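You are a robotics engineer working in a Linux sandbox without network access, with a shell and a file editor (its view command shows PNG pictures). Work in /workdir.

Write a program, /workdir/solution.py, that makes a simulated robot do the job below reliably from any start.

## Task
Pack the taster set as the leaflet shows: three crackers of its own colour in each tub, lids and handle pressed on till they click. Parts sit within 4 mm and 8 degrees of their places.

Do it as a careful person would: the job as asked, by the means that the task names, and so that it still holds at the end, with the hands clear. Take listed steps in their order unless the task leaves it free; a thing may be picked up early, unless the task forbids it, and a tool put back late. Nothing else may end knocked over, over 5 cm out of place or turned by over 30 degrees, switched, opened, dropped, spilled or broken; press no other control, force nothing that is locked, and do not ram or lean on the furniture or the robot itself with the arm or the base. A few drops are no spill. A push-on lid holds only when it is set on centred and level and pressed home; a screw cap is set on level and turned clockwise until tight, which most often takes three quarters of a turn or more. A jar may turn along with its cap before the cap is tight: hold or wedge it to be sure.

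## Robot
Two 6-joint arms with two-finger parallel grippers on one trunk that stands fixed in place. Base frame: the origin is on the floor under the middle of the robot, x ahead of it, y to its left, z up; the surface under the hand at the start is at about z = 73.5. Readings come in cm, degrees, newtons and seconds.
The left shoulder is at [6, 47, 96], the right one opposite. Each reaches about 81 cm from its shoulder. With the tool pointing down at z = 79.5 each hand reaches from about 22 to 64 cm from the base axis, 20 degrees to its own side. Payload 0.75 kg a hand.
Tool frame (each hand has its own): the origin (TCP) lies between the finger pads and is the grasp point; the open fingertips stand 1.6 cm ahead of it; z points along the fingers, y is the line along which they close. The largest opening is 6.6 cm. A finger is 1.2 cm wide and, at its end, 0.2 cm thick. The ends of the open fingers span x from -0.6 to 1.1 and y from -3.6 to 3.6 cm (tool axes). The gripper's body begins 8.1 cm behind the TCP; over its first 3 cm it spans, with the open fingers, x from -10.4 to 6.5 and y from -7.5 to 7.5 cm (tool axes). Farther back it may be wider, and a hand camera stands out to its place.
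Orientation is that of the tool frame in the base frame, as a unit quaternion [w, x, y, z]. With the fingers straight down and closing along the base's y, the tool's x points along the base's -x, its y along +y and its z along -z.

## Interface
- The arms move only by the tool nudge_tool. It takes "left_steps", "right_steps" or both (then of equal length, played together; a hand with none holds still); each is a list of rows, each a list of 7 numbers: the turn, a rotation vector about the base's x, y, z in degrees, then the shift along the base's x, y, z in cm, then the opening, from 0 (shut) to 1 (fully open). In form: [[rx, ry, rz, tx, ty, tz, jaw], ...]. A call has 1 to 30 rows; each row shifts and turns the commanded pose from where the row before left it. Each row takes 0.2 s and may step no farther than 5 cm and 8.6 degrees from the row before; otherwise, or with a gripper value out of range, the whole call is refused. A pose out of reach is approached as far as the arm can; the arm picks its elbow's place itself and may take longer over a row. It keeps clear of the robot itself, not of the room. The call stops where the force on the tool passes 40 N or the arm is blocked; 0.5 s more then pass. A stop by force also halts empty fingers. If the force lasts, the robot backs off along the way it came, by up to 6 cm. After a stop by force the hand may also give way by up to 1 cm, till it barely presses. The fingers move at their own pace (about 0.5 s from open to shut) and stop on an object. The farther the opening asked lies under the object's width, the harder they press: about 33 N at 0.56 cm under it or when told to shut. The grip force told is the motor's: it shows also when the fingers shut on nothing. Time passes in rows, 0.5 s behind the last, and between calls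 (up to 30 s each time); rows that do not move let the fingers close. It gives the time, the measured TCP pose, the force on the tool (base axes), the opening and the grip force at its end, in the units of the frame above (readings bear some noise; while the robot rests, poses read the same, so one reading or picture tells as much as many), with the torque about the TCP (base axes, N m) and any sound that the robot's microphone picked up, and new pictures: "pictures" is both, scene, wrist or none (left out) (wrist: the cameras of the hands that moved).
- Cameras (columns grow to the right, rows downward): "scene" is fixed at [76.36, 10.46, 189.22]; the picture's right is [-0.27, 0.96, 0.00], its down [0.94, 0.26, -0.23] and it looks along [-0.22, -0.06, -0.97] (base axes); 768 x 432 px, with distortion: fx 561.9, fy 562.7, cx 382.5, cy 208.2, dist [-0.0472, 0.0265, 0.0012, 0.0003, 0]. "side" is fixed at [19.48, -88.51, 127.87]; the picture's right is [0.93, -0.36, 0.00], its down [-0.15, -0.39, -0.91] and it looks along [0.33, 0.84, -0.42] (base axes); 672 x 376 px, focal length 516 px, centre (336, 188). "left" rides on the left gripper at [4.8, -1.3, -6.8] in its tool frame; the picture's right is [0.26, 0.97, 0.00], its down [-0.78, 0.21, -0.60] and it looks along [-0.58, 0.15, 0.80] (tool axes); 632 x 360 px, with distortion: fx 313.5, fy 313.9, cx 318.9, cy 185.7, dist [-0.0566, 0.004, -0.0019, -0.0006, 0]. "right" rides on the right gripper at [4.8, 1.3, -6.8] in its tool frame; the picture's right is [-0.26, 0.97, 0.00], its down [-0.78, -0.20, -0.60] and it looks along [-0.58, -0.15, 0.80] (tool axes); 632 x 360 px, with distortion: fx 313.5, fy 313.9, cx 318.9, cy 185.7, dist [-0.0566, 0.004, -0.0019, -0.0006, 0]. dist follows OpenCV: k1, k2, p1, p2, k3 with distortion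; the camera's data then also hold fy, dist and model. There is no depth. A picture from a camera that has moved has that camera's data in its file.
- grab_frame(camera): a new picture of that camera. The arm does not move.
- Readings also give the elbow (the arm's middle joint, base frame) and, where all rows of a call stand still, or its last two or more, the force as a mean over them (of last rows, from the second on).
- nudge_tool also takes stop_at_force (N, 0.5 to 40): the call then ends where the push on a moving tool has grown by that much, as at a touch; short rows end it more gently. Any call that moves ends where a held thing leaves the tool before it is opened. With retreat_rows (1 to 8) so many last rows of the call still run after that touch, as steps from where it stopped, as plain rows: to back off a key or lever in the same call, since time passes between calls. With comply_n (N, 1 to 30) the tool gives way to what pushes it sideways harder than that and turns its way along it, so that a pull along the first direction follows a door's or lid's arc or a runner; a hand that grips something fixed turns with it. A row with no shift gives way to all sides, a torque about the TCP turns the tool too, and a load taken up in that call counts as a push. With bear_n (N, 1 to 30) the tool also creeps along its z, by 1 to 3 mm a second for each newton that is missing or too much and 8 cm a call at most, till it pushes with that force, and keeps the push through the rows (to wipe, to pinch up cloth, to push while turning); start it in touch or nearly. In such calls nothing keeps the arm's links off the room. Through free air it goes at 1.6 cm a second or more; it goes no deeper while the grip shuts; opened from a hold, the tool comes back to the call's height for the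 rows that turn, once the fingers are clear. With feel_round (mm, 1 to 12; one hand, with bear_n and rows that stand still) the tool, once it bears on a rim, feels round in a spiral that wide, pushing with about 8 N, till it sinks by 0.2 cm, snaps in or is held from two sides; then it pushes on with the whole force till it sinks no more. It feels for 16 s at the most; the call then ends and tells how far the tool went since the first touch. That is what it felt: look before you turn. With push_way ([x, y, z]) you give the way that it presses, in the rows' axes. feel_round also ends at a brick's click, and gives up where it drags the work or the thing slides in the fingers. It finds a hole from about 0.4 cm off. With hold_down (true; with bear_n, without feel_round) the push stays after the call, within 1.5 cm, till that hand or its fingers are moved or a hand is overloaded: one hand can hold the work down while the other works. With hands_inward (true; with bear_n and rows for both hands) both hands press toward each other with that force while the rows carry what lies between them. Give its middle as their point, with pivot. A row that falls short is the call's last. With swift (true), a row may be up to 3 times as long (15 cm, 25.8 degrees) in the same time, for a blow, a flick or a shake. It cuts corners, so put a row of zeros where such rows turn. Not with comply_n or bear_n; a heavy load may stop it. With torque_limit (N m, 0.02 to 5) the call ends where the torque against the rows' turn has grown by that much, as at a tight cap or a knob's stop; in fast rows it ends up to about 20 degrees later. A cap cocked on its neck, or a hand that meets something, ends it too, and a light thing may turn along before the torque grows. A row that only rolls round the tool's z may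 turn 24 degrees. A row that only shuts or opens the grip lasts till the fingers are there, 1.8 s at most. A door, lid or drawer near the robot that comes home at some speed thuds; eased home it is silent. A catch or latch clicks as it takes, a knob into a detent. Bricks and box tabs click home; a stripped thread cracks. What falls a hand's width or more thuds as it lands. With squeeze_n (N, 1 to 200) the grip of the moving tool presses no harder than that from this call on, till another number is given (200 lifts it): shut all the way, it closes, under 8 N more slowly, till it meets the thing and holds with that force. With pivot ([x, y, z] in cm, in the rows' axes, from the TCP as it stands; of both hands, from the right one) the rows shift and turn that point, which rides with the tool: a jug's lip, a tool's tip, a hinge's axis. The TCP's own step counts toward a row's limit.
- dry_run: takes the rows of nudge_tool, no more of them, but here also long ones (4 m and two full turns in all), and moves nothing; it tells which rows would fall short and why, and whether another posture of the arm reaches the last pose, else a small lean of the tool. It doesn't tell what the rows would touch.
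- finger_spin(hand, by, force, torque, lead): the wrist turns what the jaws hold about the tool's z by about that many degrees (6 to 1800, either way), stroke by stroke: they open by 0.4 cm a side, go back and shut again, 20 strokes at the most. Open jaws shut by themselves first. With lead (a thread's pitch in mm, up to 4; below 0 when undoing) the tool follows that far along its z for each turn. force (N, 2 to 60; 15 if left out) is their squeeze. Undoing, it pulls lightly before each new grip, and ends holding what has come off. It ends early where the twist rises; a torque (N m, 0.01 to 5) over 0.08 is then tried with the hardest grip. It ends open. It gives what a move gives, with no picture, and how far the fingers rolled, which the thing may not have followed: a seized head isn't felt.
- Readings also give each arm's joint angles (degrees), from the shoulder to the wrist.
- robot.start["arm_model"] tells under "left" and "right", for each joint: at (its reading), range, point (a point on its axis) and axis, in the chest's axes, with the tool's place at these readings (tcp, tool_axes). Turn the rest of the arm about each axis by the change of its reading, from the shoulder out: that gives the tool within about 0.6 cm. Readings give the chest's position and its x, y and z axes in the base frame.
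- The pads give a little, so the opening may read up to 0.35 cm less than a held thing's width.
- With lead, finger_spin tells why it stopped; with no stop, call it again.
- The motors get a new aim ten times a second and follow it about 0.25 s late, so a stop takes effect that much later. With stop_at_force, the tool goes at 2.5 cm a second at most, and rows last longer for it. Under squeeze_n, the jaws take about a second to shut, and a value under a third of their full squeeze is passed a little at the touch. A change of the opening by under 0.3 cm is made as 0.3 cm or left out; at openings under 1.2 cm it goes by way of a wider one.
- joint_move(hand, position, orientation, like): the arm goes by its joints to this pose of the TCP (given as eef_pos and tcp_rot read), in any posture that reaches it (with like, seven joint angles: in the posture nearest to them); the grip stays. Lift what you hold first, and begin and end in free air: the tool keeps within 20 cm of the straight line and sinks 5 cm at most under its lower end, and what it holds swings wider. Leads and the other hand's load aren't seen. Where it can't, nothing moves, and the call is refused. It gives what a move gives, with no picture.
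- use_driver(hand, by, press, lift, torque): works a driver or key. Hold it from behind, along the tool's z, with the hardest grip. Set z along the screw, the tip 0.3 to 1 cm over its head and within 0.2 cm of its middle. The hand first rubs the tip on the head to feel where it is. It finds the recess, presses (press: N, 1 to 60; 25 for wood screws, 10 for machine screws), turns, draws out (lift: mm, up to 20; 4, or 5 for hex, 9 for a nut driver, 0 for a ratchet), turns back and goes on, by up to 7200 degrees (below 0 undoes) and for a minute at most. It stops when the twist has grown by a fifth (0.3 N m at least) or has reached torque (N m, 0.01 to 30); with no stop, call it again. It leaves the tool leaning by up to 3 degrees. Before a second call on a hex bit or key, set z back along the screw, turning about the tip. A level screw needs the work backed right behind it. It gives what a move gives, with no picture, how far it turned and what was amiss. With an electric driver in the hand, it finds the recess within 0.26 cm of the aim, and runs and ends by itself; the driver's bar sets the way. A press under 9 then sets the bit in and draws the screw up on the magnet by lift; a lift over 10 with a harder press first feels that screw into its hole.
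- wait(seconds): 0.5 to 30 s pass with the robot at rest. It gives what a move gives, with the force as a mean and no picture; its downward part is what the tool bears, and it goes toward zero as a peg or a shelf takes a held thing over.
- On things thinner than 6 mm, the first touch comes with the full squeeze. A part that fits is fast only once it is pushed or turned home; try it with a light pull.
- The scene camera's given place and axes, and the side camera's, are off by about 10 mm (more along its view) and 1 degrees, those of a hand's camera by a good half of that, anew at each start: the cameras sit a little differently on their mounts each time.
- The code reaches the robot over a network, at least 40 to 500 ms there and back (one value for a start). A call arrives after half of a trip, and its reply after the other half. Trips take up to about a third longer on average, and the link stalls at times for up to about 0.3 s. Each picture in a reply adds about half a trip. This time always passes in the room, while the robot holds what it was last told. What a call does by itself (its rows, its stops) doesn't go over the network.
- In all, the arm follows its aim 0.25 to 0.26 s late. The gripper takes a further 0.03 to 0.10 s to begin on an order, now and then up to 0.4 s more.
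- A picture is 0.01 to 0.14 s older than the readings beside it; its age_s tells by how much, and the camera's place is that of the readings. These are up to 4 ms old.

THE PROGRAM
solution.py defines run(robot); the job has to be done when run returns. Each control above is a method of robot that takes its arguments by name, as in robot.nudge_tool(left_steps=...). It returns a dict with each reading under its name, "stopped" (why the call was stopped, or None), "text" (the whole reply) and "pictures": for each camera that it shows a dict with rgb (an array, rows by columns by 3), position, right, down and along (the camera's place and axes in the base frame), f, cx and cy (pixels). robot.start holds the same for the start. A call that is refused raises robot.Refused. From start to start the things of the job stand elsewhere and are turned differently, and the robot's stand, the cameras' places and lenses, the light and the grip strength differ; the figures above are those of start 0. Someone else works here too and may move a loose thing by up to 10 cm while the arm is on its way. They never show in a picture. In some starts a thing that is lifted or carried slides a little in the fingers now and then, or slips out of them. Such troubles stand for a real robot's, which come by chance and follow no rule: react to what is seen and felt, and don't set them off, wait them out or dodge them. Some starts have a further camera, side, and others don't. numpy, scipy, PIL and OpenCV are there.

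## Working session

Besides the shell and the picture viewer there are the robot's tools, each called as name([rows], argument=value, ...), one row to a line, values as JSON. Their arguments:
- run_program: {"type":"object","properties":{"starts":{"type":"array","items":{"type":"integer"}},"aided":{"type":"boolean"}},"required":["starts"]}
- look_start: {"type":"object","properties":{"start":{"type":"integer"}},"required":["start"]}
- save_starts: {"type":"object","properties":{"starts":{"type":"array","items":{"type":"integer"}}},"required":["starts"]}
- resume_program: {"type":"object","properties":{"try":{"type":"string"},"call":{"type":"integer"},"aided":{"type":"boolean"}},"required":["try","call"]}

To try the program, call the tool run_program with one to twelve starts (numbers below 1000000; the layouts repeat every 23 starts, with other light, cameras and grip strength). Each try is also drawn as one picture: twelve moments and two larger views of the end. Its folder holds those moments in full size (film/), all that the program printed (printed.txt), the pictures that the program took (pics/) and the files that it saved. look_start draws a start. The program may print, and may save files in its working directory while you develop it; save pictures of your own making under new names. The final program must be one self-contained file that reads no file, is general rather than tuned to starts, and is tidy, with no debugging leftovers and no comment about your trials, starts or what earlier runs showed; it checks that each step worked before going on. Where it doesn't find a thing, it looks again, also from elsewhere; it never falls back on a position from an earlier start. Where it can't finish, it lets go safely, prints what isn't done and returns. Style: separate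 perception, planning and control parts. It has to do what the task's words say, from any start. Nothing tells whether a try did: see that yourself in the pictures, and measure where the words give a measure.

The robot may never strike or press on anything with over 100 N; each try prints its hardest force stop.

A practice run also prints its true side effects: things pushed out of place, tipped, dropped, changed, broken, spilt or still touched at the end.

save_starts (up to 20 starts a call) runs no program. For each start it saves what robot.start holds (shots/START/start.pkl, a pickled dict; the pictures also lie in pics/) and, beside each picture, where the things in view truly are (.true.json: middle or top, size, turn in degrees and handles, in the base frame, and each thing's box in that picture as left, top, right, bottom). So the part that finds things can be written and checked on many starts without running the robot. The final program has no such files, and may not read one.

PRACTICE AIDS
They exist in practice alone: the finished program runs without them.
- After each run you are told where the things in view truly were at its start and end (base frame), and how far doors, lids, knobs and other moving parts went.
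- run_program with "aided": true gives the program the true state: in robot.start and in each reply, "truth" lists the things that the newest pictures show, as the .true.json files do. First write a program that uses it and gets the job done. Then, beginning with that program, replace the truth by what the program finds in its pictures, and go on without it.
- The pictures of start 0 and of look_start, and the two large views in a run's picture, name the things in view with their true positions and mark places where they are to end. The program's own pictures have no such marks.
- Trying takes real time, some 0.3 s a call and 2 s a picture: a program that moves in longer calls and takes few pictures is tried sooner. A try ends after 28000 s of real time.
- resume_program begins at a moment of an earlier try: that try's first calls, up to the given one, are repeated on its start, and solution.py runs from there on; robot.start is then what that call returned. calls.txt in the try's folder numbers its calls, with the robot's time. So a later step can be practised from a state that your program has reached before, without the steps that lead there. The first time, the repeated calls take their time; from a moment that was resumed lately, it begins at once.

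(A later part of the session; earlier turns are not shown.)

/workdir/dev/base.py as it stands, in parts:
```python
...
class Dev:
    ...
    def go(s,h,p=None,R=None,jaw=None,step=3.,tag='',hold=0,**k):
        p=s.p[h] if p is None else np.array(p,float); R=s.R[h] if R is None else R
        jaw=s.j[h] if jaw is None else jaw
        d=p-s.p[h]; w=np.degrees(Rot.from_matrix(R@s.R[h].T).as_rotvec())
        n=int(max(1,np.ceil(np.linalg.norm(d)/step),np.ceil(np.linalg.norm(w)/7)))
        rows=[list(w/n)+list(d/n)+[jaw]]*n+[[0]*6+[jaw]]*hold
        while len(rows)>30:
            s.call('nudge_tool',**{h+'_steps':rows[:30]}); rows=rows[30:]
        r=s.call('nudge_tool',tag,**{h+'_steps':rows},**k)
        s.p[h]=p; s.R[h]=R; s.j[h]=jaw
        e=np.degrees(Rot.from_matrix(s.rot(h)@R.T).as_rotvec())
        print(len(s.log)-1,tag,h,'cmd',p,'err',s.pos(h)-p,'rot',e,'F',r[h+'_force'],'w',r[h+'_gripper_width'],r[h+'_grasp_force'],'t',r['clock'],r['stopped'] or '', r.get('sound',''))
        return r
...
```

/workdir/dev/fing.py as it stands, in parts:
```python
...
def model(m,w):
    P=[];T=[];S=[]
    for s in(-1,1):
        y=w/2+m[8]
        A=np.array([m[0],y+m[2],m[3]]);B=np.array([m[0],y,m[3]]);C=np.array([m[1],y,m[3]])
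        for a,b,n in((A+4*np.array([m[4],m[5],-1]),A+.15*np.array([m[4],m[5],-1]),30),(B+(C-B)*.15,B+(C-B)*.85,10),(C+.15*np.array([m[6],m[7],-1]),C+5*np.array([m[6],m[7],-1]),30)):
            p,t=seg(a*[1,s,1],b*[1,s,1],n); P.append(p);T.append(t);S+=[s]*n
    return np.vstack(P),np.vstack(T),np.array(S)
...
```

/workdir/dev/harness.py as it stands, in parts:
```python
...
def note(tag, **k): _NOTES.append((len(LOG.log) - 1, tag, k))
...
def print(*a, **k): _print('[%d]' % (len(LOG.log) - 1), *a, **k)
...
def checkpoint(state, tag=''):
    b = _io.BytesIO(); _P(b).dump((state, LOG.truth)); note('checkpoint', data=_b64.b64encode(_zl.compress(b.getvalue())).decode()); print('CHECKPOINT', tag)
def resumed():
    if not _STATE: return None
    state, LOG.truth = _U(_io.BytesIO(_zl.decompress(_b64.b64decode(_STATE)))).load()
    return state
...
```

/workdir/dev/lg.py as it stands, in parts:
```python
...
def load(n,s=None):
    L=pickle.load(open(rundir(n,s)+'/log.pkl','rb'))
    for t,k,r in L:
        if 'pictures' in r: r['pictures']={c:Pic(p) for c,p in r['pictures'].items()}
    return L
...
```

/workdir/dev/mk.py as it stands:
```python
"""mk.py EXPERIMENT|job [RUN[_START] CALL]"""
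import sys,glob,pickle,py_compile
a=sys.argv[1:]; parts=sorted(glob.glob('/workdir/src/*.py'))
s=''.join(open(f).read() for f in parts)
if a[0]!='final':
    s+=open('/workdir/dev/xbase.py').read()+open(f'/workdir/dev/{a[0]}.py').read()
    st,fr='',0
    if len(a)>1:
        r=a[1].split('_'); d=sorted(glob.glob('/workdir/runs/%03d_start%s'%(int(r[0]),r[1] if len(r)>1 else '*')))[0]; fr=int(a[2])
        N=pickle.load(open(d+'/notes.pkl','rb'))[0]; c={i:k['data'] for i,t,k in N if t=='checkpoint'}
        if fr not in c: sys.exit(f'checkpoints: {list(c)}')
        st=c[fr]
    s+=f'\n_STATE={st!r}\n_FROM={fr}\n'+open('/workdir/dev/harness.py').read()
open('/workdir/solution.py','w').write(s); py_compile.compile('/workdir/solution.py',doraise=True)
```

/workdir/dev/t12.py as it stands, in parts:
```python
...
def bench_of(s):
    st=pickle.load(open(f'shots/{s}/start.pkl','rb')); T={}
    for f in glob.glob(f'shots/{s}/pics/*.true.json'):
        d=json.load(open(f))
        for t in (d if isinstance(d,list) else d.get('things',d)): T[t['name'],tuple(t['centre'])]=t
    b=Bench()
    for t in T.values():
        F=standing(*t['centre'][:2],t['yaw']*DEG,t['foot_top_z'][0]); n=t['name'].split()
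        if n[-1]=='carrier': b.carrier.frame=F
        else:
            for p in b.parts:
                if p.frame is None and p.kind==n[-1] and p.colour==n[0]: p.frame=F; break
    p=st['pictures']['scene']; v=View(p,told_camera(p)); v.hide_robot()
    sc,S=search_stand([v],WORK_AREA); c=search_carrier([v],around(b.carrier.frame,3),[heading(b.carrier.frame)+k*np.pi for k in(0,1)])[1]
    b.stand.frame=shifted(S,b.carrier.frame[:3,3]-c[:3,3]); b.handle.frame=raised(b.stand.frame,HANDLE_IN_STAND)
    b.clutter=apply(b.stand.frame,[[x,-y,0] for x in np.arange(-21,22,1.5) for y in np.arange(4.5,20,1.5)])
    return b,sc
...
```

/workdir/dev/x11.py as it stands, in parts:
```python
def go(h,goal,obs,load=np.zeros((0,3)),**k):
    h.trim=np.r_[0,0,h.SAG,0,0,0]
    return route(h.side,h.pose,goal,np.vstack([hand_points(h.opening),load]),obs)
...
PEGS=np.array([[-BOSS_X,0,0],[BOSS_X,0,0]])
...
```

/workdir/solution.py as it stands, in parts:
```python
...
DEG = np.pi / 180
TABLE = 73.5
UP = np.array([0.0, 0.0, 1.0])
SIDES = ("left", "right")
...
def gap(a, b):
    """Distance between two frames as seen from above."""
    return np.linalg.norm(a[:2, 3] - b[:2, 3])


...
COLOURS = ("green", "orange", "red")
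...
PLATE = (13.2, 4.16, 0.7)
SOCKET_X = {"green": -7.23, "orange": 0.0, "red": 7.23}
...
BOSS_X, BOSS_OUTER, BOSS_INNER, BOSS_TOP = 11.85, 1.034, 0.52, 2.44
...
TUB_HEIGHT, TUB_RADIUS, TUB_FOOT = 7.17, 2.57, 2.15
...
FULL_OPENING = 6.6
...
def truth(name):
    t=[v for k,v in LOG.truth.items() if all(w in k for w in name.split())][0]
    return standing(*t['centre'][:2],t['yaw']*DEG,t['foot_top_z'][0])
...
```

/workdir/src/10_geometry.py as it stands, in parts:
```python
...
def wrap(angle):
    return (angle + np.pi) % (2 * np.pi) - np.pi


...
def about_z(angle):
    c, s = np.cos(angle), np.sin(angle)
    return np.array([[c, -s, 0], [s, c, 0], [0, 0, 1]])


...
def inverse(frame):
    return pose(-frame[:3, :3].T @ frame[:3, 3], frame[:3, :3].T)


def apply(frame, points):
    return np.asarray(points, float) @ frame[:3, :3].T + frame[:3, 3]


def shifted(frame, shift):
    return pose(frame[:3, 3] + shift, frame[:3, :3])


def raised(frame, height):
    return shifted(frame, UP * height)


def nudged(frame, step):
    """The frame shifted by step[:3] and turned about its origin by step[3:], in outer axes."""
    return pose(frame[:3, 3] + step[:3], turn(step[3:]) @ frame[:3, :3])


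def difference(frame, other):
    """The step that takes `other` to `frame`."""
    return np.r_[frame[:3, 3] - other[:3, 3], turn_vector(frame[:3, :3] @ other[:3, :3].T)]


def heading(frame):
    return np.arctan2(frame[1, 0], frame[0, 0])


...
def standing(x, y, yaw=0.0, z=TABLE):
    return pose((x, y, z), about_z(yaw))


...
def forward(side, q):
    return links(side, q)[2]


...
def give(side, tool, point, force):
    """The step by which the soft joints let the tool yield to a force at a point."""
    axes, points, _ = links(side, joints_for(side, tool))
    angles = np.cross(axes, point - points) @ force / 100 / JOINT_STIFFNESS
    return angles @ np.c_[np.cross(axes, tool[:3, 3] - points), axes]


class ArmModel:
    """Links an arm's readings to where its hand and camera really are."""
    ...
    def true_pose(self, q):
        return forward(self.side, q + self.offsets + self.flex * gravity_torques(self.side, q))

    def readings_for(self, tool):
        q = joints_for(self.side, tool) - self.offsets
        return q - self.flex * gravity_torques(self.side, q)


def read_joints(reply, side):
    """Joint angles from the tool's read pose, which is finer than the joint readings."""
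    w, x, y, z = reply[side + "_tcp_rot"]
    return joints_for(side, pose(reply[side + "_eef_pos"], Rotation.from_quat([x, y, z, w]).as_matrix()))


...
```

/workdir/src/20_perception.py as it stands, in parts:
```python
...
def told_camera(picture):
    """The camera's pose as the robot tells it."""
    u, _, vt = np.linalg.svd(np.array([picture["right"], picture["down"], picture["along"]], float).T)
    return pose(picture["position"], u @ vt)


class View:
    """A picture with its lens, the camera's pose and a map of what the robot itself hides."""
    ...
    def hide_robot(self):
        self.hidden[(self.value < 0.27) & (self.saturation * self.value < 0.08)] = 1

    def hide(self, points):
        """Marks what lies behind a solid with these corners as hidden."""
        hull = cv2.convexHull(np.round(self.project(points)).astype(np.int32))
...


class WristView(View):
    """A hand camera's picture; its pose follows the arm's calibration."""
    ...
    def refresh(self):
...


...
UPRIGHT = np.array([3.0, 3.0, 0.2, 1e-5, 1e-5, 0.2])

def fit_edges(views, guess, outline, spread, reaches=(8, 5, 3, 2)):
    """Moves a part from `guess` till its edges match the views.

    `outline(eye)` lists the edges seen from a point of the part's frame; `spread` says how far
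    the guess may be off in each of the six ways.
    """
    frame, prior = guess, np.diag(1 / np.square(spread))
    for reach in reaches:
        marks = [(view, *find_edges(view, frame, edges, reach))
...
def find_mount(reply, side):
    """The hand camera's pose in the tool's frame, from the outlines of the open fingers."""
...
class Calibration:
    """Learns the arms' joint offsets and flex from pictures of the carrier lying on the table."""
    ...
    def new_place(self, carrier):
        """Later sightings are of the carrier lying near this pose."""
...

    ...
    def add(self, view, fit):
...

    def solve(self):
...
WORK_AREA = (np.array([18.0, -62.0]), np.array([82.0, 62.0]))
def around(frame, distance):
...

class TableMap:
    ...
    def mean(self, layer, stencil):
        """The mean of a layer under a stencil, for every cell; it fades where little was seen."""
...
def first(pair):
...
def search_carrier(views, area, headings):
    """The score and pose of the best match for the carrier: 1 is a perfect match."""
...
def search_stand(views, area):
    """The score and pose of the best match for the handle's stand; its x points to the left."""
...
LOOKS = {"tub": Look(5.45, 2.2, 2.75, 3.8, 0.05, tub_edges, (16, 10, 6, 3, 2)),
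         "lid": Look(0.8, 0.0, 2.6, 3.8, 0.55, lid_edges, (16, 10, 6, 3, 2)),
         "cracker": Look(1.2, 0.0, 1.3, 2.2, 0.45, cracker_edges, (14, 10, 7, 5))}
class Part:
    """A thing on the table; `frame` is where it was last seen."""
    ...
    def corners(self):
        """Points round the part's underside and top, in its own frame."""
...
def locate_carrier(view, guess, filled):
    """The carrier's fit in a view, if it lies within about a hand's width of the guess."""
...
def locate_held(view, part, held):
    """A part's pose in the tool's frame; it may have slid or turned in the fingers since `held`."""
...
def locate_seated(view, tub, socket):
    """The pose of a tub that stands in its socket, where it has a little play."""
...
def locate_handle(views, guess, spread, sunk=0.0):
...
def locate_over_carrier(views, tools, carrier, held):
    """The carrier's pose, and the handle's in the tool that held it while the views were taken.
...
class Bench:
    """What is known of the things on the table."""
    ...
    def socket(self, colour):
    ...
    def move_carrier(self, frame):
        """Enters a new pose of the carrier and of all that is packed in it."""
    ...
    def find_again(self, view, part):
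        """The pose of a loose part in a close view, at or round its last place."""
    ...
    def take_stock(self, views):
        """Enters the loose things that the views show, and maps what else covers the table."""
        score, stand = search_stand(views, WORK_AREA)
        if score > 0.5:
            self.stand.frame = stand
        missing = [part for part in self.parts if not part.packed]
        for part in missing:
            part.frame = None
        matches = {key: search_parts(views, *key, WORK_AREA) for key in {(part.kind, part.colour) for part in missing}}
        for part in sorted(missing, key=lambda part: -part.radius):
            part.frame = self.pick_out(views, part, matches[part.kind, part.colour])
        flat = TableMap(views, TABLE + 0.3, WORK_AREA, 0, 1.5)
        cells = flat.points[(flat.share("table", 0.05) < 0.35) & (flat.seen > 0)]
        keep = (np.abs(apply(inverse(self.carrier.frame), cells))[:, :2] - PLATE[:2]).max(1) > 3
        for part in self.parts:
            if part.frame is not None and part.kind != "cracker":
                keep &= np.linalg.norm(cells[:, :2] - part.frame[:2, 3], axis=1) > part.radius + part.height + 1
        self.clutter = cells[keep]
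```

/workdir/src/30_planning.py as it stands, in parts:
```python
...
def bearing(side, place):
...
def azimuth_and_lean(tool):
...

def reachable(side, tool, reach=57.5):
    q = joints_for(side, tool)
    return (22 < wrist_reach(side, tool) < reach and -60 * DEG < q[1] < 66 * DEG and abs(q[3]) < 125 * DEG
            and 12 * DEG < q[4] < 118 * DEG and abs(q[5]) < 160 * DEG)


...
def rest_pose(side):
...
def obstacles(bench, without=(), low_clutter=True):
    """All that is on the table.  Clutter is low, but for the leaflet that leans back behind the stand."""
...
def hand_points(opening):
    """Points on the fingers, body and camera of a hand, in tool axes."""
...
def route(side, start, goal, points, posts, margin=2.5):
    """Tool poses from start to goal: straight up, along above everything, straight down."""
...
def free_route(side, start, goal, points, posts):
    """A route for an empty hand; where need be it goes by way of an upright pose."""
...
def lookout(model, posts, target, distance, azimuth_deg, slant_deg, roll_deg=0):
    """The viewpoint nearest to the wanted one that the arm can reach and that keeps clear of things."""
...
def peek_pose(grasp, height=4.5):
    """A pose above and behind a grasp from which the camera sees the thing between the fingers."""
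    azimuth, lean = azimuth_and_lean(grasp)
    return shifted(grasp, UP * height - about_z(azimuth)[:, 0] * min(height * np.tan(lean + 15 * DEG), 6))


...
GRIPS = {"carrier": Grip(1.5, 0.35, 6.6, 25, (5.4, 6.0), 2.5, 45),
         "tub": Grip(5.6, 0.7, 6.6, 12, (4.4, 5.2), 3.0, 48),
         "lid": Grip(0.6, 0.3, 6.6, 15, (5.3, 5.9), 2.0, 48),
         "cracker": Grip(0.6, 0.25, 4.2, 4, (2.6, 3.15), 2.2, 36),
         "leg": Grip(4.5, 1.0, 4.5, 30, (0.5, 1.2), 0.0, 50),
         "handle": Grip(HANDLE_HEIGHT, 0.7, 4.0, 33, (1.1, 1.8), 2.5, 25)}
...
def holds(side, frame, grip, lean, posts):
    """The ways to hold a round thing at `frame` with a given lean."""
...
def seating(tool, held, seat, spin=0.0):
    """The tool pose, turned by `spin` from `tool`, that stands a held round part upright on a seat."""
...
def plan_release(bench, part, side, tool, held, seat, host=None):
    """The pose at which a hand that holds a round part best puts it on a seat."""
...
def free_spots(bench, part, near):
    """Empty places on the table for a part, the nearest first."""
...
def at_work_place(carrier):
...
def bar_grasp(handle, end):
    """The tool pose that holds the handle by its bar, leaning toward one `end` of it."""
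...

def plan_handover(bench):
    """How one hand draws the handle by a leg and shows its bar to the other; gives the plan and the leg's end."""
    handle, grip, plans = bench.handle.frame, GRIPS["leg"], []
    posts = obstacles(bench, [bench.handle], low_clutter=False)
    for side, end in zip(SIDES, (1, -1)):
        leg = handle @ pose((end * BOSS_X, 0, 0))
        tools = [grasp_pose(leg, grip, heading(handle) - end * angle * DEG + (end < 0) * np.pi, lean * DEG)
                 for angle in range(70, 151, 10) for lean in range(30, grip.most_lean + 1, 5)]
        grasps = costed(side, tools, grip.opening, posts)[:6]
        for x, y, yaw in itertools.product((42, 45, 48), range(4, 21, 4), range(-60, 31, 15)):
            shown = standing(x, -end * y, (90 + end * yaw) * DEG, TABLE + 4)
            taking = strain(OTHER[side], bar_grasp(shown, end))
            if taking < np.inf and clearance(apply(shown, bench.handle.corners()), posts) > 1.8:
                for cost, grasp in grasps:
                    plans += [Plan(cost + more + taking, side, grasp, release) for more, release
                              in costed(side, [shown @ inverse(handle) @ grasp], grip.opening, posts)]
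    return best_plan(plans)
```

View /workdir/v/a.png

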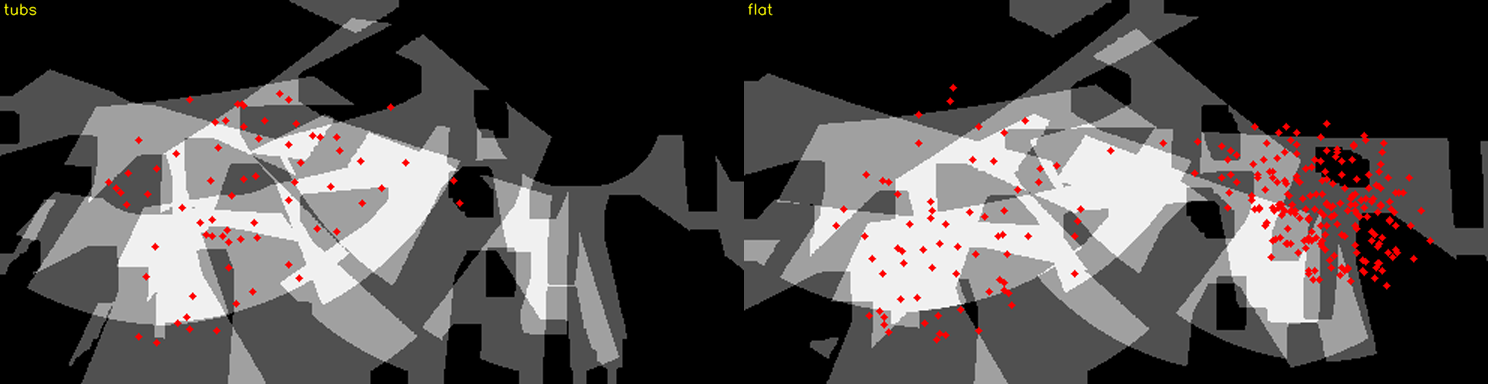

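```bash
cd /workdir && python - <<'E'
s=open('dev/t14.py').read()
a=s.index('S=['); b=s.index('V=[]')
s=s[:a]+'''S=[('right',(52,-42),38,-10,45),('right',(68,-38),36,0,42),('right',(66,-16),38,0,45),('right',(48,-8),38,10,50),('right',(50,-24),38,0,50),('right',(38,-24),34,-10,22),('left',(48,34),36,0,22),('left',(65,40),38,0,36),('left',(62,10),40,0,45),('left',(42,6),38,-10,45)]
'''+s[b:]
open('dev/t14.py','w').write(s)
E
python dev/t14.py
cat > src/40_control.py <<'E'


# ======================================================================================
# Control: moving a hand, gripping and pressing
# ======================================================================================

class Trouble(Exception):
    """A step of the job could not be done."""


class Link:
    """The robot, its newest readings and the number of clicks that it has heard."""

    def __init__(self, robot):
        self.robot, self.reply, self.clicks = robot, robot.start, 0

    def call(self, control, **arguments):
        try:
            self.reply = getattr(self.robot, control)(**arguments)
        except self.robot.Refused as refusal:
            raise Trouble(str(refusal)) from None
        self.clicks += str(self.reply.get("heard")).count("snap")

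    def overhead_view(self):
        picture = self.robot.grab_frame(camera="scene")["pictures"]["scene"]
        view = View(picture, told_camera(picture))
        view.hide_robot()
        return view


class Hand:
    """One arm.  Poses given to it and read from it are true poses, not the robot's readings."""

    SAG = np.r_[0, 0, 0.5, 0, 0, 0]

    def __init__(self, link, side):
        self.link, self.side, self.model = link, side, ArmModel(side)
        self.command = nudged(self.reading, self.SAG)
        self.trim = self.SAG
        self.jaw = 1.0
        self.load = self.held = None
        self.parked = False

    @property
    def reading(self):
        return forward(self.side, read_joints(self.link.reply, self.side))

    @property
    def pose(self):
        return self.model.true_pose(read_joints(self.link.reply, self.side))

    @property
    def opening(self):
        return self.link.reply[self.side + "_gripper_width"]

    @property
    def push(self):
        return self.link.reply[self.side + "_force"][2]

    def _aim(self, tool):
        return nudged(forward(self.side, self.model.readings_for(tool)), self.trim)

    def _send(self, commands, speed=4.0, still=0, **options):
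        """Plays straight legs through commanded poses, at `speed` cm a row at most."""
        rows = []
        for command in commands:
            step = difference(command, self.command)
            count = int(max(1, np.ceil(np.linalg.norm(step[:3]) / speed), np.ceil(np.linalg.norm(step[3:]) / (8 * DEG))))
            rows += [[*(step[3:] / DEG / count), *(step[:3] / count), self.jaw]] * count
            self.command = command
        rows += [[0.0] * 6 + [self.jaw]] * still
        self.parked = False
        while rows:
            batch, rows = rows[:30], rows[30:]
            self.link.call("nudge_tool", **{self.side + "_steps": batch}, **({} if rows else options))
            stop = self.link.reply["stopped"] or "out of reach" in self.link.reply["text"] and "out of reach"
            if stop:
                self.command = self.reading
                raise Trouble(stop.split(";")[0])

    def jump(self, tool):
        """Goes to a pose in free air by the joints, which also makes the commanded pose known."""
        self.trim = self.SAG
        command = self._aim(tool)
        x, y, z, w = Rotation.from_matrix(command[:3, :3]).as_quat()
        self.link.call("joint_move", hand=self.side, position=list(command[:3, 3]), orientation=[w, x, y, z])
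        self.command = command

    def move(self, *tools, **options):
        self._send([self._aim(tool) for tool in tools], **options)

    def travel(self, tools, **options):
        """Follows a route; what was learnt of the friction at its start fades on the way."""
        commands = []
        for tool in tools:
            commands.append(self._aim(tool))
            self.trim = 0.7 * self.trim + 0.3 * self.SAG
        self._send(commands, speed=4.5 if self.load is None else 3.5, **options)

    def shift(self, step, **options):
        self._send([shifted(self.command, step)], **options)

    def look(self, tools=()):
        """Follows a route, if any, and takes a picture with this hand's camera."""
        self.travel(tools, still=1, pictures="wrist")
        return WristView(self.link.reply, self.model)

    def arrive(self, tool, tolerance, points=((0, 0, 0),), rise=2.5, tries=7):
        """Comes down onto a pose, again and again, till the `points` of the tool are within tolerance.

        The joints' friction leaves the hand off its command, but by much the same each time it
        arrives the same way, so each miss is taken off the next command.
        """
        wanted = apply(tool, points)
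        for attempt in range(tries):
            command = self._aim(tool)
            self._send([raised(command, rise * share) for share in (1, 1, 0.6, 0.25, 0)])
            misses, twist = apply(self.pose, points) - wanted, difference(self.pose, tool)[3:]
            worst = max(np.linalg.norm(misses[:, :2], axis=1).max(), 0.3 * np.abs(misses[:, 2]).max(),
                        tolerance * np.linalg.norm(twist) / DEG)
            if worst < tolerance * (1 + 0.4 * max(attempt - 3, 0)):
                return
            if len(wanted) == 1 and np.linalg.norm(twist) < 0.5 * DEG:
                twist = np.zeros(3)
            gain = 1.0 if attempt == 0 or worst > 0.2 else 0.6
            self.trim = self.trim - gain * np.r_[misses.mean(0) - np.cross(twist, wanted.mean(0) - tool[:3, 3]), twist]
        raise Trouble(f"the {self.side} hand does not get to its place")

    def lower(self, tool):
        """Goes on straight down, from an arrival, to a pose."""
        self.move(tool, speed=0.8)
        short = self.pose[2, 3] - tool[2, 3]
        if 0.12 < short < 0.7:
            self.shift(-short * UP)

    def press(self, tool, point):
        """Pushes a point of the tool straight down on its place at a pose, harder and harder, till it clicks.

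        The soft joints turn the command's depth into force; they also yield sideways, which is
        allowed for.  The push is taken off again before the hand goes on.
        """
        clicks, place = self.link.clicks, apply(tool, point)
        for force in range(0, 51, 5):
            self._send([nudged(self._aim(tool), -give(self.side, tool, place, force * UP))], speed=0.4)
            if self.link.clicks > clicks or self.push > 33:
                break
        self.move(raised(tool, 0.2), speed=0.8)
        return self.link.clicks > clicks

    def set_jaws(self, opening):
        self.jaw = float(np.clip(opening / FULL_OPENING, 0, 1))
        self._send([], still=1)

    def grip(self, squeeze):
        """Shuts the fingers and returns the width of what is between them."""
        self.jaw = 0.0
        self._send([], still=1, squeeze_n=squeeze)
        self._send([], still=2)
        return self.opening

    def let_go(self, opening):
        self.load = self.held = None
        self.set_jaws(opening)
E
cat > src/50_job.py <<'E'


# ======================================================================================
# The job
# ======================================================================================

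# Views are given by distance, then azimuth off the arm's bearing, slant and roll in degrees.
FIRST_CALIBRATION = ((34, 0, 40, 0), (34, 35, 35, 20), (34, -35, 45, -20), (33, 10, 22, -25), (36, -10, 55, 25))
CLOSE_CALIBRATION = ((28, 0, 20, 0), (26, 40, 35, 0), (26, -30, 40, 0))
SURVEY = {"left": (((42, 6), 38, -10, 45), ((62, 10), 40, 0, 45), ((65, 40), 38, 0, 36), ((48, 34), 36, 0, 22)),
          "right": (((52, -42), 38, -10, 45), ((68, -38), 36, 0, 42), ((66, -16), 38, 0, 45),
                    ((48, -8), 38, 10, 50), ((50, -24), 38, 0, 50), ((38, -24), 34, -10, 22))}
PEG_VIEWS = ((30, 25, 45), (30, 50, 35), (30, -50, 40))
ATTEMPTS = 4


def need(value, complaint):
    if value is None or value is False:
        raise Trouble(complaint)
    return value


class Job:
    """The leaflet's steps.  Each can be tried again after `recover`."""

    def __init__(self, robot):
        self.link = Link(robot)
        self.hands = {side: Hand(self.link, side) for side in SIDES}
        self.calibration = Calibration({side: hand.model for side, hand in self.hands.items()})
        self.bench = Bench()

    # ---- Getting about ----

    def way(self, hand, goal):
        """A hand's route to a pose, with what it holds."""
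        if hand.load is None:
            return free_route(hand.side, hand.pose, goal, hand_points(FULL_OPENING), obstacles(self.bench))
        points = np.vstack([hand_points(hand.opening), apply(hand.held, hand.load.corners())])
        return route(hand.side, hand.pose, goal, points, obstacles(self.bench, [hand.load]))

    def park(self, hand):
        if not hand.parked and hand.load is None:
            hand.travel(self.way(hand, rest_pose(hand.side)))
            hand.parked = True

    def take_turn(self, side):
        """The hand of a side, with the other one out of its way."""
        self.park(self.hands[OTHER[side]])
        return self.hands[side]

    def look_from(self, hand, tool):
        return hand.look(self.way(hand, tool))

    def look_at(self, hand, target, *view):
        tool = lookout(hand.model, obstacles(self.bench), target, *view)
        return self.look_from(hand, need(tool, "no place to look from"))

    # ---- Getting to know the arms and the table ----

    def get_ready(self):
        """Learns how the cameras sit and where the hands truly are, and takes stock of the table."""
        for hand in self.hands.values():
            hand.jump(rest_pose(hand.side))
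            mount = find_mount(self.link.robot.start, hand.side)
            if mount is None:
                hand.look()
                mount = find_mount(self.link.reply, hand.side)
            hand.model.mount = need(mount, f"the {hand.side} fingers are not in view")
            hand.parked = True
        score, carrier = search_carrier([self.link.overhead_view()], WORK_AREA, np.arange(0, 360, 4) * DEG)
        need(score > 0.4, "the carrier is not in view")
        self.calibration.new_place(carrier)
        views = []
        for side in SIDES:
            views += self.calibrate(self.take_turn(side), FIRST_CALIBRATION) + self.survey(side)
        for view in views:
            view.refresh()
        self.bench.take_stock(views)

    def calibrate(self, hand, wanted_views):
        """Looks at the carrier from several sides, to set the arm's readings right."""
        views, fits = [], 0
        for wanted in wanted_views:
            guess = self.calibration.carrier
            views.append(self.look_at(hand, guess[:3, 3], *wanted))
            fit = locate_carrier(views[-1], guess, self.bench.filled)
            if fit is not None and fit.agreeing > 100:
                self.calibration.add(views[-1], fit)
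                self.calibration.solve()
                fits += 1
        need(2 * fits > len(wanted_views), "the carrier is not where it was")
        self.bench.move_carrier(self.calibration.carrier)
        return views

    def survey(self, side):
        hand = self.take_turn(side)
        return [self.look_at(hand, (*target, TABLE), *view) for target, *view in SURVEY[side]]

    def see_carrier(self, view):
        """The carrier's pose as a view shows it; the bench takes note of it too."""
        fit = need(locate_carrier(view, self.bench.carrier.frame, self.bench.filled), "the carrier is not where it was")
        self.bench.move_carrier(standing(*fit.frame[:2, 3], heading(fit.frame)))
        return fit.frame

    # ---- Picking up ----

    def pick_up(self, thing, make_plan, find):
        """Grips a thing as planned; `find(view)` checks its place on the way in.  Gives the hand and the plan."""
        grip = GRIPS[thing.kind]
        for _ in range(3):
            plan = need(make_plan(), f"there is no way to move the {thing}")
            hand, planned = self.take_turn(plan.side), thing.frame
            hand.jaw = 1.0
            find(self.look_from(hand, peek_pose(plan.grasp)))
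            if self.has_moved(thing, planned):
                continue
            hand.jaw = grip.opening / FULL_OPENING
            hand.arrive(raised(self.following(thing, planned, plan.grasp), grip.hover), 0.2)
            find(hand.look())
            if self.has_moved(thing, planned):
                continue
            grasp = self.following(thing, planned, plan.grasp)
            if gap(grasp, hand.pose) > 0.18:
                hand.arrive(raised(grasp, grip.hover), 0.15)
            hand.lower(grasp)
            self.close_on(hand, thing, grip)
            return hand, plan
        raise Trouble(f"the {thing} does not stay in its place")

    @staticmethod
    def has_moved(thing, before):
        return np.linalg.norm(apply(thing.frame, thing.corners()) - apply(before, thing.corners()), axis=1).max() > 1.5 \
            if thing.kind == "carrier" else gap(thing.frame, before) > 1.2

    @staticmethod
    def following(thing, before, grasp):
        return shifted(grasp, thing.frame[:3, 3] - before[:3, 3])

    @staticmethod
    def close_on(hand, thing, grip):
        width = hand.grip(grip.squeeze)
        if not grip.widths[0] < width < grip.widths[1]:
            hand.let_go(grip.opening)
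            raise Trouble(f"the fingers did not close well on the {thing}")
        hand.load, hand.held = thing, inverse(hand.pose) @ thing.frame
        hand.held[1, 3] -= apply(hand.held, UP * grip.height)[1] * (grip is not GRIPS["leg"])

    def pick_up_part(self, part, seat, host=None):
        def find(view):
            part.frame = need(self.bench.find_again(view, part), f"the {part} is not where it was")

        need(part.frame, f"the {part} is not to be seen")
        return self.pick_up(part, partial(plan_transfer, self.bench, part, seat, host), find)[0]

    # ---- Putting down ----

    def bring_over(self, hand, seat, find_seat, height, host=None):
        """Carries the held part over its seat and looks at both.  Gives the tool pose that seats it."""
        part = hand.load
        for _ in range(3):
            plan = need(plan_release(self.bench, part, hand.side, hand.pose, hand.held, seat, host),
                        f"there is no way to put the {part} in its place")
            view = self.look_from(hand, raised(plan.release, height))
            hand.held = need(locate_held(view, part, hand.held), f"the {part} is not to be seen in the hand")
            view.hide(apply(view.tool @ hand.held, part.corners()))
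            seat = find_seat(view)
            tool = seating(plan.release, hand.held, seat)
            change = difference(tool, plan.release)
            if np.linalg.norm(change[:3]) < 1.2 and np.linalg.norm(change[3:]) < 5 * DEG:
                return tool
        raise Trouble(f"the {part} does not come to rest over its place")

    def see_tub(self, tub, view):
        tub.frame = need(locate_seated(view, tub, self.bench.socket(tub.colour)), f"the {tub} is not in its socket")
        return tub.frame

    def stand_on_table(self, hand, tool):
        """Lowers what the hand holds onto the table, where the tool pose has it stand, and lets go."""
        thing = hand.load
        hand.travel(self.way(hand, raised(tool, 3)))
        hand.arrive(raised(tool, 1.0), 0.4)
        hand.move(raised(tool, -0.2), speed=0.4)
        frame = tool @ hand.held
        hand.let_go(GRIPS[thing.kind].opening)
        return standing(*frame[:2, 3], heading(frame))

    def set_aside(self, hand):
        part = hand.load
        for spot in free_spots(self.bench, part, hand.pose)[:40]:
            plan = plan_release(self.bench, part, hand.side, hand.pose, hand.held, spot)
            if plan is not None:
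                part.frame = self.stand_on_table(hand, plan.release)
                return
        raise Trouble(f"there is no room to put the {part} down")

    # ---- The leaflet's steps ----

    def fetch_carrier(self):
        """Brings the carrier to where both hands can work on it."""
        carrier = self.bench.carrier
        for _ in range(3):
            if at_work_place(carrier.frame):
                return
            hand, plan = self.pick_up(carrier, partial(plan_carrier, self.bench), self.see_carrier)
            self.bench.move_carrier(self.stand_on_table(hand, plan.release))
            self.see_carrier(self.look_at(hand, carrier.frame[:3, 3], 30, 0, 30))
            self.calibration.new_place(carrier.frame)
            if at_work_place(carrier.frame):
                for side in (hand.side, OTHER[hand.side]):
                    self.calibrate(self.take_turn(side), CLOSE_CALIBRATION)
        need(at_work_place(carrier.frame), "the carrier does not get to its place")

    def seat_tub(self, tub):
        def find_socket(view):
            return self.see_carrier(view) @ pose((SOCKET_X[tub.colour], 0, PLATE[2]))

        hand = self.pick_up_part(tub, self.bench.socket(tub.colour))
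        tool = self.bring_over(hand, self.bench.socket(tub.colour), find_socket, 5)
        hand.arrive(raised(tool, 2.3), 0.08, [hand.held[:3, 3]])
        hand.move(raised(tool, -0.15), speed=0.5)
        hand.let_go(6.0)
        tub.frame = self.bench.socket(tub.colour)
        self.see_tub(tub, hand.look([raised(tool, height) for height in (2, 4, 6)]))
        tub.packed = True

    def drop_in_cracker(self, cracker):
        tub, mouth = self.bench.tubs[cracker.colour], pose(UP * (TUB_HEIGHT - 0.75))
        hand = self.pick_up_part(cracker, tub.frame @ mouth, tub)
        tool = self.bring_over(hand, tub.frame @ mouth, lambda view: self.see_tub(tub, view) @ mouth, 3, tub)
        hand.arrive(raised(tool, 1.0), 0.06, [hand.held[:3, 3]])
        hand.move(tool, speed=0.5)
        hand.let_go(hand.opening + 0.45)
        cracker.frame, cracker.packed = tub.frame, True
        hand.shift(3 * UP, speed=1.5)
        hand.jaw = 1.0
        self.see_tub(tub, hand.look([raised(tool, 4)]))

    def press_on_lid(self, lid):
        tub, home = self.bench.tubs[lid.colour], pose(UP * (TUB_HEIGHT - LID_OVERLAP))
        hand = self.pick_up_part(lid, tub.frame @ home, tub)
        tool = self.bring_over(hand, tub.frame @ home, lambda view: self.see_tub(tub, view) @ home, 4, tub)
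        hand.arrive(raised(tool, LID_OVERLAP + 0.6), 0.06, [hand.held[:3, 3]])
        need(hand.press(tool, hand.held[:3, 3]), f"the {lid} did not click")
        hand.let_go(FULL_OPENING)
        lid.frame, lid.packed = tub.frame @ home, True
        hand.look([raised(tool, height) for height in (2, 4, 6)])

    def draw_handle(self):
        """Takes the handle out of its stand by a leg and holds it out to the other hand."""
        bench, handle, grip = self.bench, self.bench.handle, GRIPS["leg"]
        handle.frame = raised(need(bench.stand.frame, "the handle's stand is not to be seen"), HANDLE_IN_STAND)
        hand = self.take_turn(need(plan_handover(bench), "there is no way to draw the handle").side)
        views = [self.look_at(hand, apply(handle.frame, (0, 0, 4)), 32, 10 * OUTWARD[hand.side], 50)]
        score, stand = search_stand(views, around(bench.stand.frame, 13))
        if score > 0.5:
            bench.stand.frame, handle.frame = stand, raised(stand, HANDLE_IN_STAND)
        views.append(self.look_at(hand, apply(handle.frame, (9 * OUTWARD[hand.side], 0, 4)), 24, 0, 55))
        handle.frame = need(locate_handle(views, handle.frame, UPRIGHT, sunk=1.0), "the handle is not in its stand")
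        plan = need(plan_handover(bench, [hand.side]), "there is no way to draw the handle")
        hand.jaw = grip.opening / FULL_OPENING
        hand.travel(self.way(hand, shifted(plan.grasp, 2 * UP - 5 * ahead_of(plan.grasp))))
        hand.arrive(plan.grasp, 0.15, rise=2)
        self.close_on(hand, handle, grip)
        hand.shift(4.5 * UP, speed=0.5)
        hand.travel(self.way(hand, plan.release))
        hand.arrive(plan.release, 0.5, rise=1.5)
        return hand

    def take_over_handle(self, giver):
        handle, grip, hand = self.bench.handle, GRIPS["handle"], self.hands[OTHER[giver.side]]
        handle.frame = giver.pose @ giver.held
        view = self.look_at(hand, apply(handle.frame, (0, 0, 8)), 24, -10 * OUTWARD[giver.side], 25)
        handle.frame = need(locate_handle([view], handle.frame, np.r_[[0.6] * 3, [1.5 * DEG] * 3]),
                            "the handle is not to be seen in the hand")
        grasp = bar_grasp(handle.frame, OUTWARD[giver.side])
        hand.jaw = grip.opening / FULL_OPENING
        hand.move(raised(grasp, 5))
        hand.arrive(grasp, 0.12)
        self.close_on(hand, handle, grip)
        giver.let_go(5)
        giver.shift(-5.5 * ahead_of(giver.pose), speed=2)
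        giver.jaw = 1.0
        self.park(giver)
        return hand

    def press_on_handle(self, hand):
        handle, watcher = self.bench.handle, self.hands[OTHER[hand.side]]

        def over_bosses(carrier):
            ends = [carrier @ pose(BOSS_TOP * UP, about_z(angle)) @ inverse(hand.held) for angle in (0, np.pi)]
            return min(ends, key=lambda tool: np.linalg.norm(difference(tool, hand.pose)[3:]))

        carrier = self.bench.carrier.frame
        for _ in range(3):
            hover = raised(over_bosses(carrier), 1.5)
            hand.travel(self.way(hand, hover))
            hand.arrive(hover, 0.3, apply(hand.held, PEGS), rise=2)
            handle.frame = hand.pose @ hand.held
            views, tools = [], []
            for distance, azimuth, slant in PEG_VIEWS:
                target = carrier[:3, 3] + (0, 3 * OUTWARD[watcher.side], 4.5)
                views.append(self.look_at(watcher, target, distance, azimuth * OUTWARD[watcher.side], slant))
                tools.append(hand.pose)
            carrier, held = locate_over_carrier(views, tools, carrier, hand.held)
            hand.held = need(held, "the handle is not to be seen over the carrier")
            change = difference(raised(over_bosses(carrier), 1.5), hover)
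            if np.linalg.norm(change[:3]) < 1.0 and np.linalg.norm(change[3:]) < 4 * DEG:
                break
        tool = over_bosses(carrier)
        hand.arrive(raised(tool, 0.35), 0.07, apply(hand.held, PEGS), rise=2)
        home = raised(tool, PLATE[2] - BOSS_TOP)
        need(hand.press(home, hand.held[:3, 3]), "the handle did not click")
        handle.frame, handle.packed = home @ hand.held, True
        hand.let_go(GRIPS["handle"].opening)
        hand.shift(5 * UP, speed=1.5)

    def fit_handle(self):
        self.press_on_handle(self.take_over_handle(self.draw_handle()))

    # ---- The whole job ----

    def recover(self):
        """Frees the hands and takes stock of the table anew."""
        for hand in self.hands.values():
            if hand.load is not None and hand.opening > 0.4 and hand.load.kind in LOOKS:
                self.set_aside(hand)
            if hand.load is None or hand.opening <= 0.4:
                hand.load = hand.held = None
                hand.shift(3 * UP, speed=1.5)
                hand.jaw = 1.0
                self.park(hand)
                hand.jump(rest_pose(hand.side))
        views = self.survey("left") + self.survey("right")
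        turns = np.arange(-48, 49, 4) * DEG + heading(self.bench.carrier.frame)
        self.bench.move_carrier(search_carrier(views, WORK_AREA, turns)[1])
        self.see_carrier(self.look_at(self.hands["right"], self.bench.carrier.frame[:3, 3], 30, -20, 35))
        self.bench.take_stock(views)

    def next_part(self):
        """The next part in the leaflet's order; tubs and lids go to the far socket first."""
        bench = self.bench
        colours = sorted(COLOURS, key=lambda colour: -bench.socket(colour)[1, 3])
        order = [*map(bench.tubs.get, colours), *bench.crackers, *map(bench.lids.get, colours), bench.handle]
        return next((part for part in order if not part.packed), None)

    def pack(self, part):
        self.fetch_carrier()
        if part.kind == "handle":
            self.fit_handle()
        else:
            {"tub": self.seat_tub, "cracker": self.drop_in_cracker, "lid": self.press_on_lid}[part.kind](part)

    def step(self):
        """Packs the next part, trying again where need be."""
        part = self.next_part()
        for attempt in range(ATTEMPTS):
            try:
                if attempt:
                    self.recover()
                if not part.packed:
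                    self.pack(part)
                return
            except Trouble as trouble:
                print(f"Packing the {part}: {trouble}.")
        raise Trouble(f"the {part} could not be packed")

    def finish(self):
        for hand in self.hands.values():
            hand.jaw = 1.0
            self.park(hand)


def run(robot):
    job = Job(robot)
    try:
        job.get_ready()
        job.fetch_carrier()
        while job.next_part() is not None:
            job.step()
        print("The taster set is packed.")
    except Trouble as trouble:
        print(f"Not done: {trouble}.")
    job.finish()
E
python - <<'E'
p='/workdir/src/30_planning.py'; s=open(p).read()
s=s.replace('''def reachable(side, tool, reach=57.5):''','''def ahead_of(tool):
    """The level way in which the fingers point."""
    return about_z(azimuth_and_lean(tool)[0])[:, 0]


def reachable(side, tool, reach=57.5):''')
s=s.replace('''    azimuth, lean = azimuth_and_lean(grasp)
    return shifted(grasp, UP * height - about_z(azimuth)[:, 0] * min(height * np.tan(lean + 15 * DEG), 6))''','''    back = min(height * np.tan(azimuth_and_lean(grasp)[1] + 15 * DEG), 6)
    return shifted(grasp, UP * height - ahead_of(grasp) * back)''')
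s=s.replace('''def plan_handover(bench):
    """How one hand draws the handle by a leg and shows its bar to the other; gives the plan and the leg's end."""''','''def plan_handover(bench, sides=SIDES):
    """How one hand draws the handle by the leg on its side and shows the bar to the other hand."""''').replace('''    for side, end in zip(SIDES, (1, -1)):
        leg =''','''    for side in sides:
        end = OUTWARD[side]
        leg =''')
open(p,'w').write(s)
p='/workdir/src/20_perception.py'; s=open(p).read()
s=s.replace('''            self.stand.frame = stand
''','''            self.stand.frame = stand
            if self.handle.frame is None:
                self.handle.frame = raised(stand, HANDLE_IN_STAND)
''')
open(p,'w').write(s)
E
```

```text
right (52, -42) [ 32.69 -37.38  94.73] [-3.8  18.62] [ 25.66 -35.83 100.19]
right (68, -38) [ 50.62 -37.4   94.25] [ 8.26 15.62] [ 43.72 -37.3  100.07]
right (66, -16) [ 47.08 -22.03  94.73] [27.32 18.62] [ 40.26 -24.33 100.19]
right (48, -8) [ 32.46 -23.02  92.94] [52.88 23.62] [ 27.03 -28.39  97.76]
right (50, -24) [ 29.54 -30.94  92.94] [27.6  23.62] [ 22.33 -33.48  97.76]
right (38, -24) [ 29.34 -24.99  97.01] [25.71 -4.38] [ 24.89 -25.93 104.81]
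left (48, 34) [38.94 33.39 99.23] [-17.2   -3.95] [ 33.98  34.   106.66]
left (65, 40) [49.08 38.37 98.03] [-6.77 10.05] [ 42.45  38.26 104.04]
left (62, 10) [42.71 18.28 96.69] [-33.45  19.05] [ 36.02  21.64 101.6 ]
left (42, 6) [29.01 20.64 95.28] [-58.72  19.05] [ 24.4   26.54 100.19]
```

View /workdir/v/a.png

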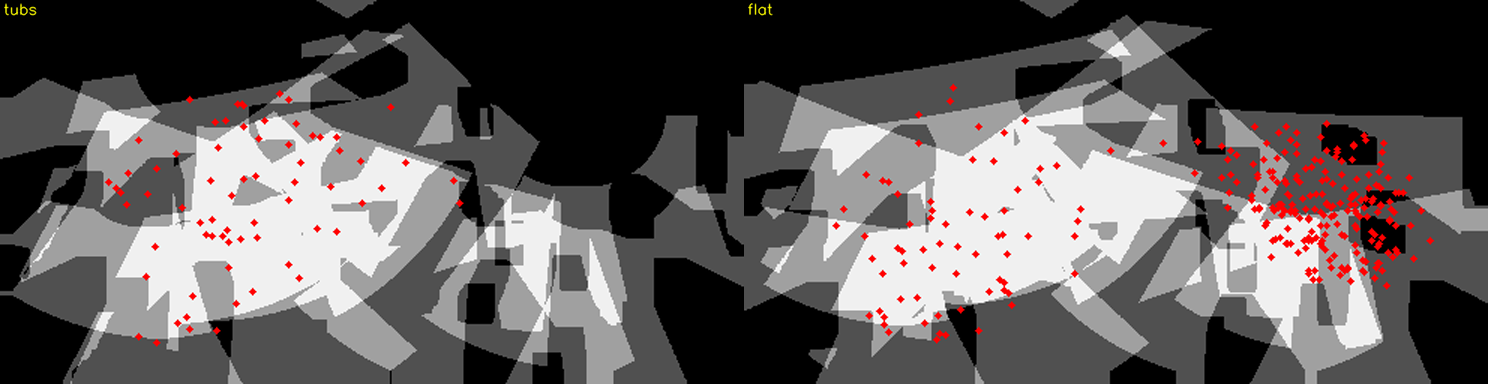

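```bash
cd /workdir && python - <<'E'
p='/workdir/src/20_perception.py'; s=open(p).read()
s=s.replace('''        self.hidden[(self.value < 0.27) & (self.saturation * self.value < 0.08)] = 1
''','''        black = ((self.value < 0.27) & (self.saturation * self.value < 0.08)).astype(np.uint8)
        self.hidden |= cv2.morphologyEx(black, cv2.MORPH_OPEN, np.ones((5, 5), np.uint8))
''')
open(p,'w').write(s)
E
cat > dev/xbase.py <<'E'

def dd(a,b): return difference(a,b)*np.r_[1,1,1,[57.3]*3]
def tframe(t): return standing(*t['centre'][:2],t['yaw']*DEG,t['foot_top_z'][0])
def tname(p): return {'tub':p.colour+' taster tub','lid':p.colour+' taster lid','cracker':p.colour+' wheel cracker','carrier':'pink tub carrier','handle':'pink carrier handle'}.get(p.kind,'?')
def tnear(p,F=None):
    F=p.frame if F is None else F
    ts=[t for t in LOG.newest if t['name']==tname(p)]
    return min(ts,key=lambda t:np.linalg.norm(tframe(t)[:3,3]-F[:3,3])) if ts and F is not None else None
def terr(p,F=None):
    F=p.frame if F is None else F; t=tnear(p,F)
    return 'T?' if t is None else 'Terr %s tilt %s'%(F[:3,3]-tframe(t)[:3,3],t['tilt'])
E
cat > dev/job.py <<'E'

def _wrap(owner,name,after=None,before=None):
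    f=owner[name] if isinstance(owner,dict) else owner.__dict__[name]; static=isinstance(f,staticmethod); f=f.__func__ if static else f
    def g(*a,**k):
        s=before(*a,**k) if before else None
        r=f(*a,**k)
        if after: after(r,s,*a,**k)
        return r
    if isinstance(owner,dict): owner[name]=g
    else: setattr(owner,name,staticmethod(g) if static else g)
G_=globals(); FITS=[]
def _fit(r,s,views,guess,outline,spread,*a):
    FITS.append(r); del FITS[:-3]
_wrap(G_,'fit_edges',_fit)
def fs(): return '(%d %.2f)'%(FITS[-1].agreeing,FITS[-1].share) if FITS else ''
def _plan(r,s,*a,**k):
    if r: print('  plan',r.side,'cost %.1f lean %.0f az %.0f>%.0f'%(r.cost,azimuth_and_lean(r.grasp)[1]/DEG,*[wrap(azimuth_and_lean(T)[0]-bearing(r.side,T[:3,3]))/DEG for T in(r.grasp,r.release)]))
for n in('plan_transfer','plan_carrier','plan_handover'): _wrap(G_,n,_plan)
def _stock(r,s,b,views):
    note('stock',ids=[v.id for v in views]); T=[t for n,k,rep in LOG.log[-40:] for t in rep.get('truth') or []]; o=[]
    for p in b.parts:
        if p.packed: continue
        ts=[t for t in T if t['name']==tname(p)]
        o.append('%s %s'%(p,None if p.frame is None else (p.frame[:2,3].round(1).tolist(),round(float(min([np.linalg.norm(p.frame[:2,3]-t['centre'][:2]) for t in ts] or [-1])),1))))
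    print('stock','; '.join(o),'stand',None if b.stand.frame is None else (b.stand.frame[:2,3],round(heading(b.stand.frame)/DEG)))
_wrap(Bench,'take_stock',_stock)
def _again(r,s,b,view,p):
    note('again',id=view.id,part=(p.kind,p.colour),last=p.frame,found=r); print('  find',p,None if r is None else r[:3,3]-p.frame[:3,3],fs(),terr(p,r))
_wrap(Bench,'find_again',_again)
def _held(r,s,view,p,held):
    note('held',id=view.id,part=(p.kind,p.colour),last=held,found=r); print('  held',None if r is None else dd(r,held),fs(),terr(p,view.tool@(held if r is None else r)))
_wrap(G_,'locate_held',_held)
def _seated(r,s,view,p,socket):
    note('seated',id=view.id,part=(p.kind,p.colour),last=socket,found=r); print('  seated',p,dd(FITS[-1].frame,socket),r is not None,fs(),terr(p,FITS[-1].frame))
_wrap(G_,'locate_seated',_seated)
def _car(r,s,view,guess,filled):
    note('carrier',id=view.id,last=guess,filled=filled,found=r and r.frame); print('  carrier',r and dd(r.frame,guess),fs(),terr(Part('carrier','pink'),r.frame if r else guess))
_wrap(G_,'locate_carrier',_car)
def _hd(r,s,views,guess,spread,sunk=0):
    note('handle',ids=[v.id for v in views],last=guess,found=r); print('  handle',r is not None,dd(FITS[-1].frame,guess),fs(),terr(Part('handle','pink'),FITS[-1].frame))
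_wrap(G_,'locate_handle',_hd)
def _cal(r,s,j,h,w): print('calibrated',h.side,h.model.offsets/DEG,h.model.flex/DEG,'res',np.linalg.norm(j.calibration.solve(),axis=1).round(1))
_wrap(Job,'calibrate',_cal)
def _arr(r,s,h,tool,tol,points=((0,0,0),),**k):
    if tol<.11 or len(LOG.log)-s>3: print('  arrive',len(LOG.log)-s,(apply(h.pose,points)-apply(tool,points)).ravel(),dd(h.pose,tool)[3:])
_wrap(Hand,'arrive',_arr,lambda *a,**k:len(LOG.log))
def _low(r,s,h,tool): h._low=dd(h.pose,tool)
_wrap(Hand,'lower',_low)
_wrap(Hand,'grip',lambda r,s,h,sq:print('  grip',r,LOG.log[-1][2][h.side+'_grasp_force'],'at',getattr(h,'_low',None)))
_press=Hand.press
def press(h,tool,point):
    n=len(LOG.log)
    try: r=_press(h,tool,point)
    finally:
        for _,k,rep in LOG.log[n:]: print('     press',apply(h.model.true_pose(read_joints(rep,h.side)),point)-apply(tool,point),rep[h.side+'_force'],rep.get('heard') or '')
    return r
Hand.press=press
def _go(h,o):
    h._off=None if h.load is None else (h.pose@h.held)[:3,3]
    if h.load is not None: print('  let go',h.load,h._off,'F',LOG.log[-1][2][h.side+'_force'],'w',h.opening)
_wrap(Hand,'let_go',None,_go)
def _call(r,s,l,c,**k):
    if l.reply['stopped'] or (l.reply.get('heard') or 'snap')!='snap': print('!!',l.reply['stopped'],l.reply.get('heard'))
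    for t in l.reply.get('truth') or []:
        if 'cracker' in t['name']: continue
        old=SEEN.get(t['name']); SEEN[t['name']]=t
        if old and abs(t['foot_top_z'][0]-TABLE)<.2 and abs(old['foot_top_z'][0]-TABLE)<.2 and np.hypot(*np.subtract(t['centre'],old['centre'])[:2])>.45: print('!! MOVED',t['name'],old['centre'],old['yaw'],t['centre'],t['yaw'],t['tilt'])
SEEN={}
_wrap(Link,'call',_call)
def inside(b):
    c=LOG.truth.get('pink tub carrier')
    if not c: return
    C=inverse(tframe(c))
    if abs(wrap(heading(tframe(c))-heading(b.carrier.frame)))>2: C=pose(axes=about_z(np.pi))@C
    print('  IN',[(t['name'].split()[0][0]+t['name'].split()[-1][:2],(p-[SOCKET_X.get(t['name'].split()[0],0),0,0]).round(1).tolist(),t['tilt']) for t in LOG.newest for p in [apply(C,t['centre'])] if abs(p[0])<12 and abs(p[1])<4 and t['name']!='pink tub carrier' and (t['name'].split()[0]==getattr(b,'_c',None) or not hasattr(b,'_c'))])
def run(robot):
    job=resumed()
    try:
        if job is None:
            job=Job(robot); job.get_ready(); checkpoint(job,'ready')
        job.link.reply=robot.start if _FROM else job.link.reply
        job.fetch_carrier()
        while job.next_part() is not None:
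            p=job.next_part(); checkpoint(job,str(p)); job.step(); job.bench._c=p.colour; inside(job.bench)
        print('PACKED')
    except Trouble as t: print('NOT DONE',t)
    job.finish()
    job.look_at(job.hands['right'],job.bench.carrier.frame[:3,3]+4*UP,30,-40,55); job.bench.__dict__.pop('_c',0); inside(job.bench); job.finish()
E
python dev/mk.py job
```

```text
(no output)
```

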